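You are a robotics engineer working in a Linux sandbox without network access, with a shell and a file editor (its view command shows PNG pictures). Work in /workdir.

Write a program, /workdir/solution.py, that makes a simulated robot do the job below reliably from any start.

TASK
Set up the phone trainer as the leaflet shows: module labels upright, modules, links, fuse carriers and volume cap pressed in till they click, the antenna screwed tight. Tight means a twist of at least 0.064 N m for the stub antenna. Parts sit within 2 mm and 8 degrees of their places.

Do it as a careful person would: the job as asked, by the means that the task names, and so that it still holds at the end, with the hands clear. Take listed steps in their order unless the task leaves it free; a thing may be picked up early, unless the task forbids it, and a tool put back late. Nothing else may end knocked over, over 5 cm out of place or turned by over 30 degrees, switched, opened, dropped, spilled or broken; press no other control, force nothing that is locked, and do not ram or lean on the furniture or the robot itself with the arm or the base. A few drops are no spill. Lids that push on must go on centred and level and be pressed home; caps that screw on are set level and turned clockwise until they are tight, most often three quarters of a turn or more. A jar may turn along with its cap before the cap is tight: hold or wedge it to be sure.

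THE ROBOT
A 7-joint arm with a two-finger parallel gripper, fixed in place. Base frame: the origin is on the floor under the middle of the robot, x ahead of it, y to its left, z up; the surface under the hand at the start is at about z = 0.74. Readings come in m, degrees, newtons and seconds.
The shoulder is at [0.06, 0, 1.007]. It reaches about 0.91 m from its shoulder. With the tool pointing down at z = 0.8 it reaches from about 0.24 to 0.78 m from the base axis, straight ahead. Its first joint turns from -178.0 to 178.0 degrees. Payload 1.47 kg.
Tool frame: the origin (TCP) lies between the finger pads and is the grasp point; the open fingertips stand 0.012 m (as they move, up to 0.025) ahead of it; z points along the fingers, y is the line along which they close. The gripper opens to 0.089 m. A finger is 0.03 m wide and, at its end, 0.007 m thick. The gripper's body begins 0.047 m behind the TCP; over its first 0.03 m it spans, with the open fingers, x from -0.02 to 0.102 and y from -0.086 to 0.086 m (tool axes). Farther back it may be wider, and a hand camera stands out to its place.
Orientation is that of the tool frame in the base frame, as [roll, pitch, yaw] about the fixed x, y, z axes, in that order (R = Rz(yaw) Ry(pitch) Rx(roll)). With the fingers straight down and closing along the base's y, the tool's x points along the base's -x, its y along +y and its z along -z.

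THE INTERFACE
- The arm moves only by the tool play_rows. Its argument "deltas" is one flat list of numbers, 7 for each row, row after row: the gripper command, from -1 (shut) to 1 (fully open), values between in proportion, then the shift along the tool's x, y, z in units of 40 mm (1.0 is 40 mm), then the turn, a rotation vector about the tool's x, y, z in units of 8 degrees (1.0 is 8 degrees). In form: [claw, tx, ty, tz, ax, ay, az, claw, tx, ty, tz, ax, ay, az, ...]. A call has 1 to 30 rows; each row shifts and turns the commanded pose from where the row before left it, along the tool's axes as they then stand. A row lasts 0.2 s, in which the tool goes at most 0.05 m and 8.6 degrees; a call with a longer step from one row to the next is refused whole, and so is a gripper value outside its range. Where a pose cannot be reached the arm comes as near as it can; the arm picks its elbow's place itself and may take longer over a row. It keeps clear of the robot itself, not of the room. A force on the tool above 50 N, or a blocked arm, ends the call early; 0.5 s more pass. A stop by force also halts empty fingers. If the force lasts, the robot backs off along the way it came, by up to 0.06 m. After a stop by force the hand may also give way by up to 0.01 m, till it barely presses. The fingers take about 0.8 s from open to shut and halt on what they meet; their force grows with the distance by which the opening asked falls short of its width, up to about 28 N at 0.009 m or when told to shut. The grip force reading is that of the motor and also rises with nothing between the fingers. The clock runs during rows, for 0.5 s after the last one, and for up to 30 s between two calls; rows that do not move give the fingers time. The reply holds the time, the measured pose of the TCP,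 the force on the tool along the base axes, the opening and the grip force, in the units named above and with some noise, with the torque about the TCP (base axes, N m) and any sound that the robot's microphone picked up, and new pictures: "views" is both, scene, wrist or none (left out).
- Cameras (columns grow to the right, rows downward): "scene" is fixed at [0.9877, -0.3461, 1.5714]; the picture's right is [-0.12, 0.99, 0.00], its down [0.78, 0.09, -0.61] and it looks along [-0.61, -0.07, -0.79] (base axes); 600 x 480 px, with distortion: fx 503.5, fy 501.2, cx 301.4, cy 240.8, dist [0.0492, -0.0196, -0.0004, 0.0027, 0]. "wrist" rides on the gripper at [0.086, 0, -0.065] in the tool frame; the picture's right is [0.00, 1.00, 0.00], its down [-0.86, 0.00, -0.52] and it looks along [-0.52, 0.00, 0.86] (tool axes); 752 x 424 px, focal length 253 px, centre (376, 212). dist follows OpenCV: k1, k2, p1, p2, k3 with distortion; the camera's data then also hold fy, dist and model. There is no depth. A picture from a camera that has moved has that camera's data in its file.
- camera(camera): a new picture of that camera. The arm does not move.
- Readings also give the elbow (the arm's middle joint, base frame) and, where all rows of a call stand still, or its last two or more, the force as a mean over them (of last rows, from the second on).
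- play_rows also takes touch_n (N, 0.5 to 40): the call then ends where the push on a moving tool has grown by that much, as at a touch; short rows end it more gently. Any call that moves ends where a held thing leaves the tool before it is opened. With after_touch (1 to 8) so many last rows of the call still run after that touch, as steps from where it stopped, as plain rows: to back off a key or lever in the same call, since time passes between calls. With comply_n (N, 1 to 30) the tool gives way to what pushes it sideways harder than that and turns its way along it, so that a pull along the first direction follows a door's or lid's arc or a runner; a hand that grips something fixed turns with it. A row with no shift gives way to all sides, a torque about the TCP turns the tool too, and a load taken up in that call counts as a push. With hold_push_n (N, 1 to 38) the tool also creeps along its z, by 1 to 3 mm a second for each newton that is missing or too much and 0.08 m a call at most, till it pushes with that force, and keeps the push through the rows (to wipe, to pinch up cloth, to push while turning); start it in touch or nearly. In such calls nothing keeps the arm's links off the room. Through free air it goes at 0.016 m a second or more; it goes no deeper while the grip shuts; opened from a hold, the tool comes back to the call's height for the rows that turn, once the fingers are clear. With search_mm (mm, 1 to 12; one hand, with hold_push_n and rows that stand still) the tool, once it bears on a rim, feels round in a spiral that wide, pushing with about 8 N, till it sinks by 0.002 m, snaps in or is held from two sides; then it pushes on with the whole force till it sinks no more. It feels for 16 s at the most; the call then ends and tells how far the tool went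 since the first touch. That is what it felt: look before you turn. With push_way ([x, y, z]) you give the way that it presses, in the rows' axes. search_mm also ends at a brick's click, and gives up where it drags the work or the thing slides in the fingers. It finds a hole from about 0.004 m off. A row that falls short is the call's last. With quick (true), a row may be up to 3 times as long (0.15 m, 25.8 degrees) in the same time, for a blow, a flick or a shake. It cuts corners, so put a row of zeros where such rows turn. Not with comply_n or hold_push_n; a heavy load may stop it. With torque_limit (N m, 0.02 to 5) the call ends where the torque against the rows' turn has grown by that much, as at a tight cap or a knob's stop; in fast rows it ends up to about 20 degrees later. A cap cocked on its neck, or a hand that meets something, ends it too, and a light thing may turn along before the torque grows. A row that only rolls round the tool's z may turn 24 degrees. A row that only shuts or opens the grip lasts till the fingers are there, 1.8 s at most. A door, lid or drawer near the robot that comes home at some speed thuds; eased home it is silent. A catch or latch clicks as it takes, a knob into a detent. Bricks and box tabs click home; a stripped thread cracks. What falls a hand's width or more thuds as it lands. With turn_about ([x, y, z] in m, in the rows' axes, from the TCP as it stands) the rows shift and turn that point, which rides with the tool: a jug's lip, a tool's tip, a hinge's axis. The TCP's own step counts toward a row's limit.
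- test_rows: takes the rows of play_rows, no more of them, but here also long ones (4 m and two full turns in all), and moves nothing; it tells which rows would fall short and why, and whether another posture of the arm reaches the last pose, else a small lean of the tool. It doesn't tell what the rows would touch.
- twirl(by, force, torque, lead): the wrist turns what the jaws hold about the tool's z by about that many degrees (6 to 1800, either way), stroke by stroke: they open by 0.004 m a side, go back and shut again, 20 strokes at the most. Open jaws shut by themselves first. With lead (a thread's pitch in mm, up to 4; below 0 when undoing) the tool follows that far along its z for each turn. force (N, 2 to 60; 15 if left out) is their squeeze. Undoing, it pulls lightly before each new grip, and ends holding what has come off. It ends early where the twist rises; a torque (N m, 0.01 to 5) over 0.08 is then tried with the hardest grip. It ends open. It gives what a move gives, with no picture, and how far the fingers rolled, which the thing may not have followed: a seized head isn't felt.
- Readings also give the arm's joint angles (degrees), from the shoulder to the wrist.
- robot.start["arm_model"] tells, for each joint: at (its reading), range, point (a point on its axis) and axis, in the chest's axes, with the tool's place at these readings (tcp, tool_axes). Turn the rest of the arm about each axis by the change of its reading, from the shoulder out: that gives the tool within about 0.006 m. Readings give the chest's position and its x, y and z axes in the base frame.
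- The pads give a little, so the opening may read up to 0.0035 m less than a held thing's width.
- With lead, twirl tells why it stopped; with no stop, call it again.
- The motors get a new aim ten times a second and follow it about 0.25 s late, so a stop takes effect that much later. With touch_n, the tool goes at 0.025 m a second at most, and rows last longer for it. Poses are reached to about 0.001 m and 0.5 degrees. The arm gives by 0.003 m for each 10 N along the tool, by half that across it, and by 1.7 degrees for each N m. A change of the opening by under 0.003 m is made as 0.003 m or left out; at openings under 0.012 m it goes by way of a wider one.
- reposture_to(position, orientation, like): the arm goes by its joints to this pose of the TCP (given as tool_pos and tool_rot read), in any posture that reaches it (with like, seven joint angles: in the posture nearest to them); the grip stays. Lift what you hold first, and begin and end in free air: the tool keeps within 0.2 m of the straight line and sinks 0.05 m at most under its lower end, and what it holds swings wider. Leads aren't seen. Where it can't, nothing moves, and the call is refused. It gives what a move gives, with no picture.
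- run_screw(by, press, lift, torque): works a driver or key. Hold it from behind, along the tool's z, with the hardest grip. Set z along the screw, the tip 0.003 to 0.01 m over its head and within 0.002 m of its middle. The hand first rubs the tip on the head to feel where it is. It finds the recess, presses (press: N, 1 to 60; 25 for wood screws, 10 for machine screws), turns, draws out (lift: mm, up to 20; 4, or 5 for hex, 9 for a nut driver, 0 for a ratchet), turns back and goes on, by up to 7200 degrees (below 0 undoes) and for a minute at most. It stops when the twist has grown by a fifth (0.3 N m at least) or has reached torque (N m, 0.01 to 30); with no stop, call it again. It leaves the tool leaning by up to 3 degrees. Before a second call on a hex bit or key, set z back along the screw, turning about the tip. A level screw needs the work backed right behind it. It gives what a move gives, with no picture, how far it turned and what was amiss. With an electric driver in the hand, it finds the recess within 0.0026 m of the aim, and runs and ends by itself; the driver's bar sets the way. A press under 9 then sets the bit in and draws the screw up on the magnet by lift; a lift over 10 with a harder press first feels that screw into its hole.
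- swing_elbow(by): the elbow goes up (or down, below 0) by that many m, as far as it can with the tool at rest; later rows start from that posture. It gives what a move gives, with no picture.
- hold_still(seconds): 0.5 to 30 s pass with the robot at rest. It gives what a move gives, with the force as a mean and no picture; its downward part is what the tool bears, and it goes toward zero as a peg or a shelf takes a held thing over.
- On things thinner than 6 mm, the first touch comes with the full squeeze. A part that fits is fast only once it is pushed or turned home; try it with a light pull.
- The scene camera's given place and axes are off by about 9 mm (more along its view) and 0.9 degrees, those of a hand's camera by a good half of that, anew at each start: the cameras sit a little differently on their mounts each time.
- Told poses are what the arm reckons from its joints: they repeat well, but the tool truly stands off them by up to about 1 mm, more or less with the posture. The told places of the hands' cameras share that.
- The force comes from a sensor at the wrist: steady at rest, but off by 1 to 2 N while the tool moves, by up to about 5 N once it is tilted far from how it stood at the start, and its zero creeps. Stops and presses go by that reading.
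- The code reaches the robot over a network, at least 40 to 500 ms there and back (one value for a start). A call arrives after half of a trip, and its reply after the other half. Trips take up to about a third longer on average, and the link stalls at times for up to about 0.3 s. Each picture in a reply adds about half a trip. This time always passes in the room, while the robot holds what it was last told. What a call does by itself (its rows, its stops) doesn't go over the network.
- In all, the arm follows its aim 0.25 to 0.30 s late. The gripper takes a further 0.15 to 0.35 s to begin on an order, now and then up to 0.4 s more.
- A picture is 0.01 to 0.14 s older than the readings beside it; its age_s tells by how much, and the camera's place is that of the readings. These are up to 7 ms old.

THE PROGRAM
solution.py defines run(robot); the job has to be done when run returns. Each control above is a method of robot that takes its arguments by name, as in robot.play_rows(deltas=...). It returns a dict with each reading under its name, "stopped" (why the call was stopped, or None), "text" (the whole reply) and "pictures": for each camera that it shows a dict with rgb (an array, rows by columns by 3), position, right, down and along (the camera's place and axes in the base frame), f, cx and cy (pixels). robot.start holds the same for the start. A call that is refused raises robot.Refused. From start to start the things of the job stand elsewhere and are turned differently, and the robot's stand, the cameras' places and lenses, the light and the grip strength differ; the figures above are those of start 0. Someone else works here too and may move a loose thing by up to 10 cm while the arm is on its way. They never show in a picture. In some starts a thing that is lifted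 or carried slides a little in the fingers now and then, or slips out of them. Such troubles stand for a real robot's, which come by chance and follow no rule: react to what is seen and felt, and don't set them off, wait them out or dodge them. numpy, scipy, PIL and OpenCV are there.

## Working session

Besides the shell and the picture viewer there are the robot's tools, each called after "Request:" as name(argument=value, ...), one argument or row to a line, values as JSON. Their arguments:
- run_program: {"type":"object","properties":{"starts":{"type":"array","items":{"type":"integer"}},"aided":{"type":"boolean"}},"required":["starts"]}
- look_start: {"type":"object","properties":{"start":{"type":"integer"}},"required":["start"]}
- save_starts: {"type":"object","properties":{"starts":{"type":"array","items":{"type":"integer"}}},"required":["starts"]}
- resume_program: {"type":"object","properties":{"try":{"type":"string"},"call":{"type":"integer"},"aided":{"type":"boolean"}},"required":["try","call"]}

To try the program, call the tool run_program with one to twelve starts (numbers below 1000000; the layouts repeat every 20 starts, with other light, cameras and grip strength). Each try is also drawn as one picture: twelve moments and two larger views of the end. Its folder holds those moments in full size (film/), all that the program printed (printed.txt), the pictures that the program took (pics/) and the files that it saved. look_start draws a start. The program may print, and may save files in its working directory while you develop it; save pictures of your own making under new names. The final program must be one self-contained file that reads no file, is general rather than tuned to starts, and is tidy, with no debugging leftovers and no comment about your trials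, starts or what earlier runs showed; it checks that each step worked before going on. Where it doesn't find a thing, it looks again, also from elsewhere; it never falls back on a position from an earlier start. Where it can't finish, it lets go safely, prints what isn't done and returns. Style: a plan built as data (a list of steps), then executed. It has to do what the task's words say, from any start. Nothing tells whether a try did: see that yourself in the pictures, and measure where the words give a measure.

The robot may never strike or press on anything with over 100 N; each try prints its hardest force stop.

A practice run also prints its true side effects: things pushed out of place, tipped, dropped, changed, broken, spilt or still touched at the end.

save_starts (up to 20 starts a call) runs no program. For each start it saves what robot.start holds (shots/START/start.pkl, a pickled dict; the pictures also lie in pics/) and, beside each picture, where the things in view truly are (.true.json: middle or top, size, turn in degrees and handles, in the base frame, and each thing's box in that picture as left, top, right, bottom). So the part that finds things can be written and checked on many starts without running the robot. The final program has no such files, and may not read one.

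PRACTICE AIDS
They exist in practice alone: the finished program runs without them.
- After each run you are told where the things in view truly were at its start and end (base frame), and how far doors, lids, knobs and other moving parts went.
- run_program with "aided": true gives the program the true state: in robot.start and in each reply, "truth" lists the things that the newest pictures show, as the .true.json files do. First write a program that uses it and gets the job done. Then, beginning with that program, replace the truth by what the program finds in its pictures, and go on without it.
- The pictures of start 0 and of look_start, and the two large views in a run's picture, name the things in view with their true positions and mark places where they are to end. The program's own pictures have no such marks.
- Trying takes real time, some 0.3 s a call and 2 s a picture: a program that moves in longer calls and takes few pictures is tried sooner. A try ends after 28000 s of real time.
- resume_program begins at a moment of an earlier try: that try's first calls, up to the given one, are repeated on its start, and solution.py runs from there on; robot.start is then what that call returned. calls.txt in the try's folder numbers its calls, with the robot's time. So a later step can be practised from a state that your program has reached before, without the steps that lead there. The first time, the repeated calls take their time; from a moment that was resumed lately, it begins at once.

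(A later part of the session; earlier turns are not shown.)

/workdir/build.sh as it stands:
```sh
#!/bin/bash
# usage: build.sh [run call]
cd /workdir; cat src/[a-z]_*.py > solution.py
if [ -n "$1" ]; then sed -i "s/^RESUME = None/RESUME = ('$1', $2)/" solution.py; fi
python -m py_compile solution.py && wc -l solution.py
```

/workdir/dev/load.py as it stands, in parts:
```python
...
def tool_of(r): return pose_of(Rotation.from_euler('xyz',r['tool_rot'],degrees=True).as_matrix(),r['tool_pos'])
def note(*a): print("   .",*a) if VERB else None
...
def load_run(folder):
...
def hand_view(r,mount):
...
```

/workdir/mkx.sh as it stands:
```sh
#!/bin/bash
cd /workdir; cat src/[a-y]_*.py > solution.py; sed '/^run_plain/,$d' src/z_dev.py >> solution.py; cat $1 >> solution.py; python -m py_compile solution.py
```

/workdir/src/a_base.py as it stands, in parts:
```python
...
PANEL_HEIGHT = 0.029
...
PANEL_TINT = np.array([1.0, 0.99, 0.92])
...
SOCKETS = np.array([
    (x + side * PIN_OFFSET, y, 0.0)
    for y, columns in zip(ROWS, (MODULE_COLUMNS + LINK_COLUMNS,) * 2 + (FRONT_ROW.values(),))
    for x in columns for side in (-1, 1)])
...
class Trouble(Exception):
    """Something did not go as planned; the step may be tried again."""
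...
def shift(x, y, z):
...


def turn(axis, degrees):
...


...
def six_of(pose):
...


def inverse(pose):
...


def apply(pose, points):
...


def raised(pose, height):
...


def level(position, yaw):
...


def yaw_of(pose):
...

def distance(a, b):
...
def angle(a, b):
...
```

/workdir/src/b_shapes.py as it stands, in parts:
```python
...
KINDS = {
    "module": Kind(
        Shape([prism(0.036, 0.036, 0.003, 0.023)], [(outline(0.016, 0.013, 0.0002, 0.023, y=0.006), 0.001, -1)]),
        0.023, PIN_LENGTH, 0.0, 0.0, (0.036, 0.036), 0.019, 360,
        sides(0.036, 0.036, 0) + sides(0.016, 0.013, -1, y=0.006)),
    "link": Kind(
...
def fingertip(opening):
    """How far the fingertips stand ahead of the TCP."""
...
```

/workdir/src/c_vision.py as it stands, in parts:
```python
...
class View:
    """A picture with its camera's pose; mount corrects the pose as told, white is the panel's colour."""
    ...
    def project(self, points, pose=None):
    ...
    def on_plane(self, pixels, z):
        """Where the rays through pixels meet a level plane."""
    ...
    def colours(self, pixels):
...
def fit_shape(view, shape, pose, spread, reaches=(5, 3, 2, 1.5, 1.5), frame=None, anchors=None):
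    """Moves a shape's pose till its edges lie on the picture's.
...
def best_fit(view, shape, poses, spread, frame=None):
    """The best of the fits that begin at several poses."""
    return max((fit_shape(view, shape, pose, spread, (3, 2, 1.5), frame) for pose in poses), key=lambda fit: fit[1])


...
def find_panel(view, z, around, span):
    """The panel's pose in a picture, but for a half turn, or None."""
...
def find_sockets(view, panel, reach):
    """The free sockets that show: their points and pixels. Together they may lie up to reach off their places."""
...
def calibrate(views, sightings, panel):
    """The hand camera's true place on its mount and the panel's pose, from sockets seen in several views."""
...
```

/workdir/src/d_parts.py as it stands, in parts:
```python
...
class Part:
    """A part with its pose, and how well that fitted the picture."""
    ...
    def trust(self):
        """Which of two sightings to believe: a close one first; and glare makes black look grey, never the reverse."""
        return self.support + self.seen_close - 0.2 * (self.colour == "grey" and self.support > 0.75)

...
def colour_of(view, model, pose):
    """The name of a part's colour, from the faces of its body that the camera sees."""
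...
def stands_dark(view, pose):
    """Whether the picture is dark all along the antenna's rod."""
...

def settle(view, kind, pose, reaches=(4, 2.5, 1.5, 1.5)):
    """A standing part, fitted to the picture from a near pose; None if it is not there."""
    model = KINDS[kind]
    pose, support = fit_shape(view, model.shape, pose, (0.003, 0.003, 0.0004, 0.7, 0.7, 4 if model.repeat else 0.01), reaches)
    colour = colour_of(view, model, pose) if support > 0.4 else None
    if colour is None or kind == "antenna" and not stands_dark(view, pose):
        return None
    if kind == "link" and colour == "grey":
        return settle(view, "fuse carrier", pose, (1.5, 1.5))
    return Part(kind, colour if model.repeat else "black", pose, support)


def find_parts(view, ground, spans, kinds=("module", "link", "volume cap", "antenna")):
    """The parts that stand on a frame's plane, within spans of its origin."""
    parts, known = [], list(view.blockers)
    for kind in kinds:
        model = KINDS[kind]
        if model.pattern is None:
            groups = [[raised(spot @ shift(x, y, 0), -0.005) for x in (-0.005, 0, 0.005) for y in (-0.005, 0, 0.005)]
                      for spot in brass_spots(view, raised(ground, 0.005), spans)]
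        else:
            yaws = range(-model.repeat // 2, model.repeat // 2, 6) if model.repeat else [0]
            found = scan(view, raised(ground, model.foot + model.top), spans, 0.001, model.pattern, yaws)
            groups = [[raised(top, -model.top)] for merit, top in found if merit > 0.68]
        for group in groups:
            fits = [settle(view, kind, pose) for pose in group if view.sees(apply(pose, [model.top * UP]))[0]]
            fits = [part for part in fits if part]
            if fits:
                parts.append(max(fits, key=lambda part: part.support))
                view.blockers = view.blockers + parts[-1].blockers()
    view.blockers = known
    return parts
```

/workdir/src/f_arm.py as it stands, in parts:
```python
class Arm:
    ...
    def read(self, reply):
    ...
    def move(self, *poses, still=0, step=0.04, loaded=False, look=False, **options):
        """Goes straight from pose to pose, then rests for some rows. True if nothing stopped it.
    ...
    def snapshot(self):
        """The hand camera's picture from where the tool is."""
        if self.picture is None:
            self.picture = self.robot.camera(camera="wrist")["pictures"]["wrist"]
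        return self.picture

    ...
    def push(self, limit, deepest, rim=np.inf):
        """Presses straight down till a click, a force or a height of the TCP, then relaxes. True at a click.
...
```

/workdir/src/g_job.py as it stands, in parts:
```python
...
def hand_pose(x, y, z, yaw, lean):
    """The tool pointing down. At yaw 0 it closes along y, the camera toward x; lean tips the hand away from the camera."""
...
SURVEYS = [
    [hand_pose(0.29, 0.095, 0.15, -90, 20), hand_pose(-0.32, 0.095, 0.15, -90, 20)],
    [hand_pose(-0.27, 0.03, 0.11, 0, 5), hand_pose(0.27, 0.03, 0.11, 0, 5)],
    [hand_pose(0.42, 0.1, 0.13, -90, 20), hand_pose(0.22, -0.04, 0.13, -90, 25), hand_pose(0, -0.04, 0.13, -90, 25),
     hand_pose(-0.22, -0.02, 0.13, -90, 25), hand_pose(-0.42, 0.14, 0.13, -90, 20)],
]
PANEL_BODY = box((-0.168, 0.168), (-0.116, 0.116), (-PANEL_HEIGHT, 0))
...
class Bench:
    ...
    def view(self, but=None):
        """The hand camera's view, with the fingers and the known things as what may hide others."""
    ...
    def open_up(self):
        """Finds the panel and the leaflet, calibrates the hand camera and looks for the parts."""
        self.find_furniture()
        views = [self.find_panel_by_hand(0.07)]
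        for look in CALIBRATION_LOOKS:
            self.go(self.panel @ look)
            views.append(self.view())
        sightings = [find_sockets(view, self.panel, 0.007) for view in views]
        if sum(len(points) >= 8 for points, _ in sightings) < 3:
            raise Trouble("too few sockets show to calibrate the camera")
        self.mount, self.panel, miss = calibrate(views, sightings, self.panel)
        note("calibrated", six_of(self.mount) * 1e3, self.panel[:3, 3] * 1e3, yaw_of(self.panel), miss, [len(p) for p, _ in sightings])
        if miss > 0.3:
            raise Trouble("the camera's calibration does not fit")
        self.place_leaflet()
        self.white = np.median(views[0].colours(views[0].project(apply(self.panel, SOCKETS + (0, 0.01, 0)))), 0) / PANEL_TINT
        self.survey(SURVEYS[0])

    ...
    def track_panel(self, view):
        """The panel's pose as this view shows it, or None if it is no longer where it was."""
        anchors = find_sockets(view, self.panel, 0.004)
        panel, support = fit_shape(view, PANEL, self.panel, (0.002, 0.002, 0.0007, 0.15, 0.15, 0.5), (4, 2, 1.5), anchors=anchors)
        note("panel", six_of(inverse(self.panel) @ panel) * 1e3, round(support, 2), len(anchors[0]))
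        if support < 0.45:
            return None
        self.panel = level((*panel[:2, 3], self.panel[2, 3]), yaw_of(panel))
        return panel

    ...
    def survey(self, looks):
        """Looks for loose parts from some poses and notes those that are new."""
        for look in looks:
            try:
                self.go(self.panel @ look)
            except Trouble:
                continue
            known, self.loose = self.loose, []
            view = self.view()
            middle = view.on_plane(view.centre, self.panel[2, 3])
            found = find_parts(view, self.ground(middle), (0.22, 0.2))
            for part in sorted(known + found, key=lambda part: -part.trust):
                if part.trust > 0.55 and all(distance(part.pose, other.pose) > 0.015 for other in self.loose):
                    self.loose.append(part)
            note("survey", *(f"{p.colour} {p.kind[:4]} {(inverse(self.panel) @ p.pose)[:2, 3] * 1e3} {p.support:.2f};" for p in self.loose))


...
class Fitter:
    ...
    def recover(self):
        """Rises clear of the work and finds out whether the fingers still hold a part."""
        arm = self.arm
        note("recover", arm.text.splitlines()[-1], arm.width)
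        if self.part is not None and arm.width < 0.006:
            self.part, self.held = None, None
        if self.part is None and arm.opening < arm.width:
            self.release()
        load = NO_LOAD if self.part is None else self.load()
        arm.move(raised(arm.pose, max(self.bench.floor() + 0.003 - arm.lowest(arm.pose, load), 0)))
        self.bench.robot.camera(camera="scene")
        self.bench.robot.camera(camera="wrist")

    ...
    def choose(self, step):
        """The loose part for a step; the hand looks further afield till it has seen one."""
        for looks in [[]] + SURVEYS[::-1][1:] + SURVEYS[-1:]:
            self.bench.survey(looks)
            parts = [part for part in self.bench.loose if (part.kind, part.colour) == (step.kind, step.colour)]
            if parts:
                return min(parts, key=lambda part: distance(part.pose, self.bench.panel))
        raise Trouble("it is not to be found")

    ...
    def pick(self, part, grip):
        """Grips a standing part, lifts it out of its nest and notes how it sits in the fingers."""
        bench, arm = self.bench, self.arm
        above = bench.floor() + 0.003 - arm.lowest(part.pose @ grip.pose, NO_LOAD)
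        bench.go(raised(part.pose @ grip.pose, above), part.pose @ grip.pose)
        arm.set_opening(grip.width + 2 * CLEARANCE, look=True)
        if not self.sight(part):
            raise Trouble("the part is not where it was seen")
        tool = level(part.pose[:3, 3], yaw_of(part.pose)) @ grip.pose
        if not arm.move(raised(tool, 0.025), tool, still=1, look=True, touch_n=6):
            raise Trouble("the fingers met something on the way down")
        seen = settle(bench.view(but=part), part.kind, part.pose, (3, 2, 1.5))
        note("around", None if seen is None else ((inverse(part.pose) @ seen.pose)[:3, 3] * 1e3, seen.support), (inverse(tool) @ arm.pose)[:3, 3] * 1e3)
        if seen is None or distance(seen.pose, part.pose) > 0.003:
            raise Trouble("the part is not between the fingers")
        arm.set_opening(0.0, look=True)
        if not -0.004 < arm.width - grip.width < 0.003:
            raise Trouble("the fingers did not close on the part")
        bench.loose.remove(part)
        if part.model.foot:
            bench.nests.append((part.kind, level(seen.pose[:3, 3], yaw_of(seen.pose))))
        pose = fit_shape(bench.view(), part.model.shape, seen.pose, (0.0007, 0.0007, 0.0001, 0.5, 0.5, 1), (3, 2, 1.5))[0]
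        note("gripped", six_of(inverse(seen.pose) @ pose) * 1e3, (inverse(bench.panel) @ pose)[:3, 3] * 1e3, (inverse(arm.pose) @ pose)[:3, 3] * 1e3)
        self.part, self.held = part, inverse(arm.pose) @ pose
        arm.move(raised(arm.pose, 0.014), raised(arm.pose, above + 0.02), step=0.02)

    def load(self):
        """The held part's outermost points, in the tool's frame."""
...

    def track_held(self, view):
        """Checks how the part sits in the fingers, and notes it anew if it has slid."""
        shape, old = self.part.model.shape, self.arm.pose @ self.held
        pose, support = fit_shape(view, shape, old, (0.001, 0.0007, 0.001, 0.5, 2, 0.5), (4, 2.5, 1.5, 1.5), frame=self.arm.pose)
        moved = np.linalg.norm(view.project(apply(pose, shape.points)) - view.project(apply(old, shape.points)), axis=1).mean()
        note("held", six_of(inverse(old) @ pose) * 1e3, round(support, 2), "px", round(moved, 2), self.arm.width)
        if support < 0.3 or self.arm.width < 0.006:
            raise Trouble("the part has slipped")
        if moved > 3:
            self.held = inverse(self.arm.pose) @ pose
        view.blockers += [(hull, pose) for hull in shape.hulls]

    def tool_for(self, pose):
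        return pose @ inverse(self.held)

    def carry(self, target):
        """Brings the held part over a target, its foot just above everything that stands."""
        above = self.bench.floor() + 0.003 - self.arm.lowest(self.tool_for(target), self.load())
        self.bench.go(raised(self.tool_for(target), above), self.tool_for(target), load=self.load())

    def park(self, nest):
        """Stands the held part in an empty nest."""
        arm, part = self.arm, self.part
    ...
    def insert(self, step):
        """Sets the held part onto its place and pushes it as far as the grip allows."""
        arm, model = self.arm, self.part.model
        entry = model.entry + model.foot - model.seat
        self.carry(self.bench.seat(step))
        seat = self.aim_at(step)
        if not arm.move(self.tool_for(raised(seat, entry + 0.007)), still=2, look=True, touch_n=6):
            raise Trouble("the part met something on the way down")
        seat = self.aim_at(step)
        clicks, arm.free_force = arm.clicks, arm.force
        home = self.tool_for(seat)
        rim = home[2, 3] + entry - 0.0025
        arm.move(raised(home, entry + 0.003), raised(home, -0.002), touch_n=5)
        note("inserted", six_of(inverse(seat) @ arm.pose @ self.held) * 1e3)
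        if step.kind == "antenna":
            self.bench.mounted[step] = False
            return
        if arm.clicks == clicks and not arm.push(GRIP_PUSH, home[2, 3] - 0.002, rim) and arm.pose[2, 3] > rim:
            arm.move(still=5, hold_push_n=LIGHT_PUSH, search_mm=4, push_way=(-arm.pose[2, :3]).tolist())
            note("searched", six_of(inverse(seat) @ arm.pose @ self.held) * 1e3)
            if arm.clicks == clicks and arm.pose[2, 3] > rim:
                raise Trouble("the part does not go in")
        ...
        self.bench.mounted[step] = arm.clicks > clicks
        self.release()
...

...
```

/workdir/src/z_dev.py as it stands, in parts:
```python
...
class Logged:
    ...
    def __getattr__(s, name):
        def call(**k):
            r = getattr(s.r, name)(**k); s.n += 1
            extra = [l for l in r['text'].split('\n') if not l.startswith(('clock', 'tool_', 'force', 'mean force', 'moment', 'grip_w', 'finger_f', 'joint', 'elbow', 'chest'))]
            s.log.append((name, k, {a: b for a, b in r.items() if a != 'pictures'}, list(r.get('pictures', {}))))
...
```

```bash
cd /workdir && python - <<'E'
p='src/d_parts.py'; s=open(p).read()
a=s.index("def settle("); b=s.index("def find_parts(")
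s=s[:a]+'''def settle(view, kind, pose):
    """A standing part, fitted to the picture from a near pose; None if it is not there."""
    model = KINDS[kind]
    starts = [pose @ shift(x, 0, 0) for x in ((0, -0.002, 0.002, -0.004, 0.004) if model.repeat == 180 else (0,))]
    pose, support = best_fit(view, model.shape, starts, (0.003, 0.003, 0.0004, 0.7, 0.7, 4 if model.repeat else 0.01))
    colour = colour_of(view, model, pose) if support > 0.4 else None
    if colour is None or kind == "antenna" and not stands_dark(view, pose):
        return None
    if kind == "link" and colour == "grey":
        kind = "fuse carrier"
        pose, support = fit_shape(view, KINDS[kind].shape, pose, (0.001, 0.001, 0.0004, 0.7, 0.7, 2), (1.5, 1.5))
    return Part(kind, colour if model.repeat else "black", pose, support)


'''+s[b:]
open(p,'w').write(s)
p='src/c_vision.py'; s=open(p).read()
s=s.replace("spread, (3, 2, 1.5), frame) for pose in poses)","spread, (3.5, 2, 1.5), frame) for pose in poses)")
open(p,'w').write(s)
p='src/f_arm.py'; s=open(p).read()
s=s.replace('''            self.picture = self.robot.camera(camera="wrist")["pictures"]["wrist"]
''','''            self.move(still=1, look=True)
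''')
open(p,'w').write(s)
p='src/g_job.py'; s=open(p).read()
s=s.replace("find_sockets(view, self.panel, 0.007) for view in views]\n        if sum(len(points) >= 8 for points, _ in sightings) < 3:","find_sockets(view, self.panel, 0.025) for view in views]\n        if sum(len(points) >= 12 for points, _ in sightings) < 4:")
s=s.replace("anchors = find_sockets(view, self.panel, 0.004)","anchors = find_sockets(view, self.panel, 0.002)")
s=s.replace("settle(bench.view(but=part), part.kind, part.pose, (3, 2, 1.5))","settle(bench.view(but=part), part.kind, part.pose)")
a=s.index("    def track_held("); b=s.index("    def tool_for(")
s=s[:a]+'''    def track_held(self, view):
        """Checks how the part sits in the fingers, and notes it anew if it has slid."""
        arm, shape = self.arm, self.part.model.shape
        if arm.width < 0.006:
            raise Trouble("the part has slipped out")
        old = arm.pose @ self.held
        pose, support = best_fit(view, shape, [raised(old, -drop) for drop in np.arange(0, 0.013, 0.002)],
                                 (0.0003, 0.0003, 0.0015, 0.2, 0.2, 0.2))
        middle = arm.pose @ shift(0, 0, fingertip(arm.width) - 0.008)
        swings = [middle @ shift(x, 0, z) @ turn("y", pitch) @ inverse(middle) @ old
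                  for x in (-0.003, 0, 0.003) for z in (0, 0.003, 0.006) for pitch in (-12, -6, 0, 6, 12)]
        swung, better = best_fit(view, shape, swings, (0.0015, 0.0005, 0.0015, 0.3, 3, 0.3), arm.pose)
        note("held", (inverse(old) @ pose)[:3, 3] * 1e3, round(support, 2), "or", six_of(inverse(old) @ swung) * 1e3, round(better, 2), arm.width)
        if better > support + 0.2:
            pose, support = swung, better
        if support < 0.35:
            raise Trouble("the part does not sit in the fingers as it should")
        if distance(pose, old) > 0.0012 or angle(pose, old) > 2:
            self.held = inverse(arm.pose) @ pose
        view.blockers += [(hull, pose) for hull in shape.hulls]

'''+s[b:]
s=s.replace('''        rim = home[2, 3] + entry - 0.0025
''','')
s=s.replace('''        if arm.clicks == clicks and not arm.push(''','''        rim = max(home[2, 3] + entry - 0.0035, arm.pose[2, 3] - 0.003)
        if arm.clicks == clicks and not arm.push(''')
s=s.replace('''        note("recover", arm.text.splitlines()[-1], arm.width)''','''        note("recover", arm.stopped, arm.width)''')
open(p,'w').write(s)
p='src/z_dev.py'; s=open(p).read()
s=s.replace("'elbow', 'chest'))]","'elbow', 'chest', 'stops so far'))]\n            extra = ['TOUCH' if 'changed by as much' in l else l for l in extra]")
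open(p,'w').write(s)
E
sed -i 's/if l.startswith(.#.) and not/if l.startswith("#") and not/' dev/brief.py; ./build.sh
cat > dev/t14.py <<'E'
exec(open('/workdir/dev/load.py').read())
TRUE={'green module':[(-400,89)],'purple module':[(-336,89)],'blue module':[(-272,89)],'white module':[(-400,9)],'teal module':[(-336,9)],'orange module':[(-272,9)],'red module':[(-336,-71)],'yellow module':[(-272,-71)],'black link':[(216,115),(337,115),(277,54),(337,54),(216,-8),(277,-70)],'red link':[(277,115),(216,-70)],'grey fuse carrier':[(216,53),(337,-8)],'black antenna':[(277,-8)],'black volume cap':[(337,-70)]}
for folder in sys.argv[1:]:
    R=load_run(folder); calls=[n for n in sorted(R) if 'wrist' in R[n]['pictures']]
    views=[View(R[n]['pictures']['wrist']) for n in calls[:5]]
    panel=find_panel(views[0],.774,(.414,-.484),.07); panel=min((panel,panel@turn('z',180)),key=lambda p:abs(yaw_of(p)-45))
    mount,panel,miss=calibrate(views,[find_sockets(v,panel,.025) for v in views],panel)
    white=np.median(views[0].colours(views[0].project(apply(panel, SOCKETS + (0, 0.01, 0)))), 0) / PANEL_TINT
    for n in calls[5:8]:
        v=hand_view(R[n],mount); v.white=white; v.blockers+=[(PANEL_BODY,panel)]
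        mid=v.on_plane(v.centre,panel[2,3])
        if tool_of(R[n])[2,3]<.9: continue
        t=time.time(); found=find_parts(v,level((*mid[:2],panel[2,3]-PANEL_HEIGHT),yaw_of(panel)),(.22,.2)); s=''
        for p in found:
            uv=(inverse(panel)@p.pose)[:2,3]*1e3; e=min(np.linalg.norm(uv-q) for q in TRUE.get(p.colour+' '+p.kind,[(0,0)]))
            s+=f" {p.colour[:3]}.{p.kind[:3]} {p.support:.2f}"+(f"(!{uv})" if e>2.5 else '')
        print(folder[5:],n,len(found),s,round(time.time()-t,1))
E
python dev/t14.py runs/012* runs/010*
```

```text
1310 solution.py
012_start0 12 11  bla.lin 0.99 red.lin 0.99 gre.fus 0.62(![337.05  52.86]) red.lin 0.96 bla.lin 0.90 gre.fus 0.68(![216.7   -9.37]) gre.fus 0.61(![276.88  52.83]) bla.lin 0.90 gre.fus 0.85 bla.vol 0.94 bla.ant 0.67 1.5
012_start0 14 8  whi.mod 0.90 yel.mod 0.97 ora.mod 0.95 red.mod 0.96 gre.mod 0.93 tea.mod 0.92 blu.mod 0.95 pur.mod 0.98 0.9
012_start1 14 11  bla.lin 0.94 bla.lin 0.83 gre.fus 0.62(![276.84  52.97]) red.lin 0.98 red.lin 0.94 gre.fus 0.58(![216.82  -9.07]) gre.fus 0.63 bla.lin 0.80 bla.lin 0.79 bla.vol 0.84 bla.ant 0.54(![277.51 -11.22]) 1.2
012_start1 16 8  whi.mod 0.78 yel.mod 0.81 ora.mod 0.90 red.mod 0.90 tea.mod 0.92 gre.mod 0.81 blu.mod 0.83 pur.mod 0.83 0.9
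012_start2 14 11  bla.lin 0.90 bla.lin 0.88 gre.fus 0.61(![277.54  52.57]) red.lin 0.95 red.lin 0.93 gre.fus 0.69 gre.fus 0.61(![216.39  -9.49]) bla.lin 0.80 bla.lin 0.79 bla.vol 0.86 bla.ant 0.59(![277.31 -10.86]) 1.2
012_start2 16 8  whi.mod 0.82 yel.mod 0.87 ora.mod 0.88 red.mod 0.93 gre.mod 0.84 tea.mod 0.90 blu.mod 0.89 pur.mod 0.82 0.8
012_start4 12 11  bla.lin 0.90 gre.fus 0.46(![336.09  53.86]) gre.fus 0.55(![278.06  53.77]) red.lin 0.95 red.lin 0.92 gre.fus 0.61(![216.42  -8.27]) gre.fus 0.67 bla.lin 0.76 bla.lin 0.77 bla.vol 0.83 bla.ant 0.56 1.2
012_start4 14 8  whi.mod 0.75 yel.mod 0.82 ora.mod 0.85 red.mod 0.91 gre.mod 0.81 tea.mod 0.89 blu.mod 0.90 pur.mod 0.83 1.0
010_start3 12 11  bla.lin 0.95 bla.lin 0.86 gre.fus 0.62(![277.07  54.59]) red.lin 0.98 red.lin 0.99 gre.fus 0.73 gre.fus 0.61(![216.89  -7.8 ]) bla.lin 0.84 bla.lin 0.86 bla.vol 0.90 bla.ant 0.63 1.2
010_start3 14 8  whi.mod 0.83 yel.mod 0.85 ora.mod 0.91 red.mod 0.96 gre.mod 0.87 tea.mod 0.90 pur.mod 0.89 blu.mod 0.90 0.9
```

```bash
cd /workdir && python - <<'E'
p='src/d_parts.py'; s=open(p).read()
s=s.replace('''return self.support + self.seen_close - 0.2 * (self.colour == "grey" and self.support > 0.75)''','''return self.support + self.seen_close - 0.2 * (self.colour == "grey")''')
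open(p,'w').write(s)
p='src/g_job.py'; s=open(p).read()
s=s.replace("if part.trust > 0.55 and all(","if part.support > 0.5 and all(")
s=s.replace('''    [hand_pose(0.29, 0.095, 0.15, -90, 20), hand_pose(-0.32, 0.095, 0.15, -90, 20)],
    [hand_pose(-0.27, 0.03, 0.11, 0, 5), hand_pose(0.27, 0.03, 0.11, 0, 5)],
''','''    [hand_pose(0.33, 0.02, 0.10, 0, 0), hand_pose(-0.32, 0.095, 0.15, -90, 20)],
    [hand_pose(-0.27, 0.03, 0.11, 0, 5), hand_pose(0.29, 0.095, 0.15, -90, 20)],
''')
s=s.replace("for looks in [[]] + SURVEYS[::-1][1:] + SURVEYS[-1:]:","for looks in [[]] + SURVEYS:")
open(p,'w').write(s)
E
./build.sh; cat > dev/hues.py <<'E'
import sys,collections,numpy as np
D=collections.defaultdict(list)
for f in sys.argv[1:]:
    L=open(f+'/printed.txt').read().split('\n')
    for a,b in zip(L,L[1:]):
        if '. colour' in a and '. sight' in b and len(b.split())>4: D[' '.join(b.split()[2:4])].append([float(x) for x in a.split()[2:]])
for k,v in D.items():
    v=np.array(v); print(k,len(v),'hue',v[:,0].min(),v[:,0].max(),'sat',v[:,1].min(),v[:,1].max(),'val',v[:,2].min(),v[:,2].max(),'dark',v[:,3].min(),v[:,3].max())
E
python dev/hues.py runs/010* runs/012*
```

```text
1310 solution.py
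orange module 15 hue 18.0 20.0 sat 0.63 0.69 val 0.78 0.88 dark 0.45 0.52
green module 3 hue 150.0 151.0 sat 0.38 0.4 val 0.59 0.59 dark 0.42 0.45
red module 4 hue 1.0 360.0 sat 0.55 0.67 val 0.71 1.15 dark 0.42 0.53
blue module 3 hue 218.0 218.0 sat 0.59 0.6 val 0.71 0.71 dark 0.45 0.47
teal module 3 hue 181.0 183.0 sat 0.46 0.48 val 0.66 0.7 dark 0.53 0.57
yellow module 3 hue 46.0 46.0 sat 0.78 0.79 val 1.41 1.44 dark 0.75 0.83
purple module 3 hue 254.0 255.0 sat 0.4 0.42 val 0.61 0.62 dark 0.43 0.46
white module 3 hue 57.0 58.0 sat 0.04 0.05 val 1.39 1.41 dark 0.96 1.03
black link 17 hue 78.0 206.0 sat 0.02 0.07 val 0.35 0.55 dark 0.17 0.34
red link 4 hue 0.0 359.0 sat 0.41 0.51 val 0.75 1.09 dark 0.26 0.38
grey fuse 4 hue 140.0 166.0 sat 0.02 0.03 val 0.72 0.96 dark 0.49 0.56
black volume 2 hue 68.0 182.0 sat 0.01 0.02 val 0.49 0.76 dark 0.2 0.44
black antenna 2 hue 202.0 206.0 sat 0.07 0.12 val 0.14 0.15 dark 0.12 0.13
```

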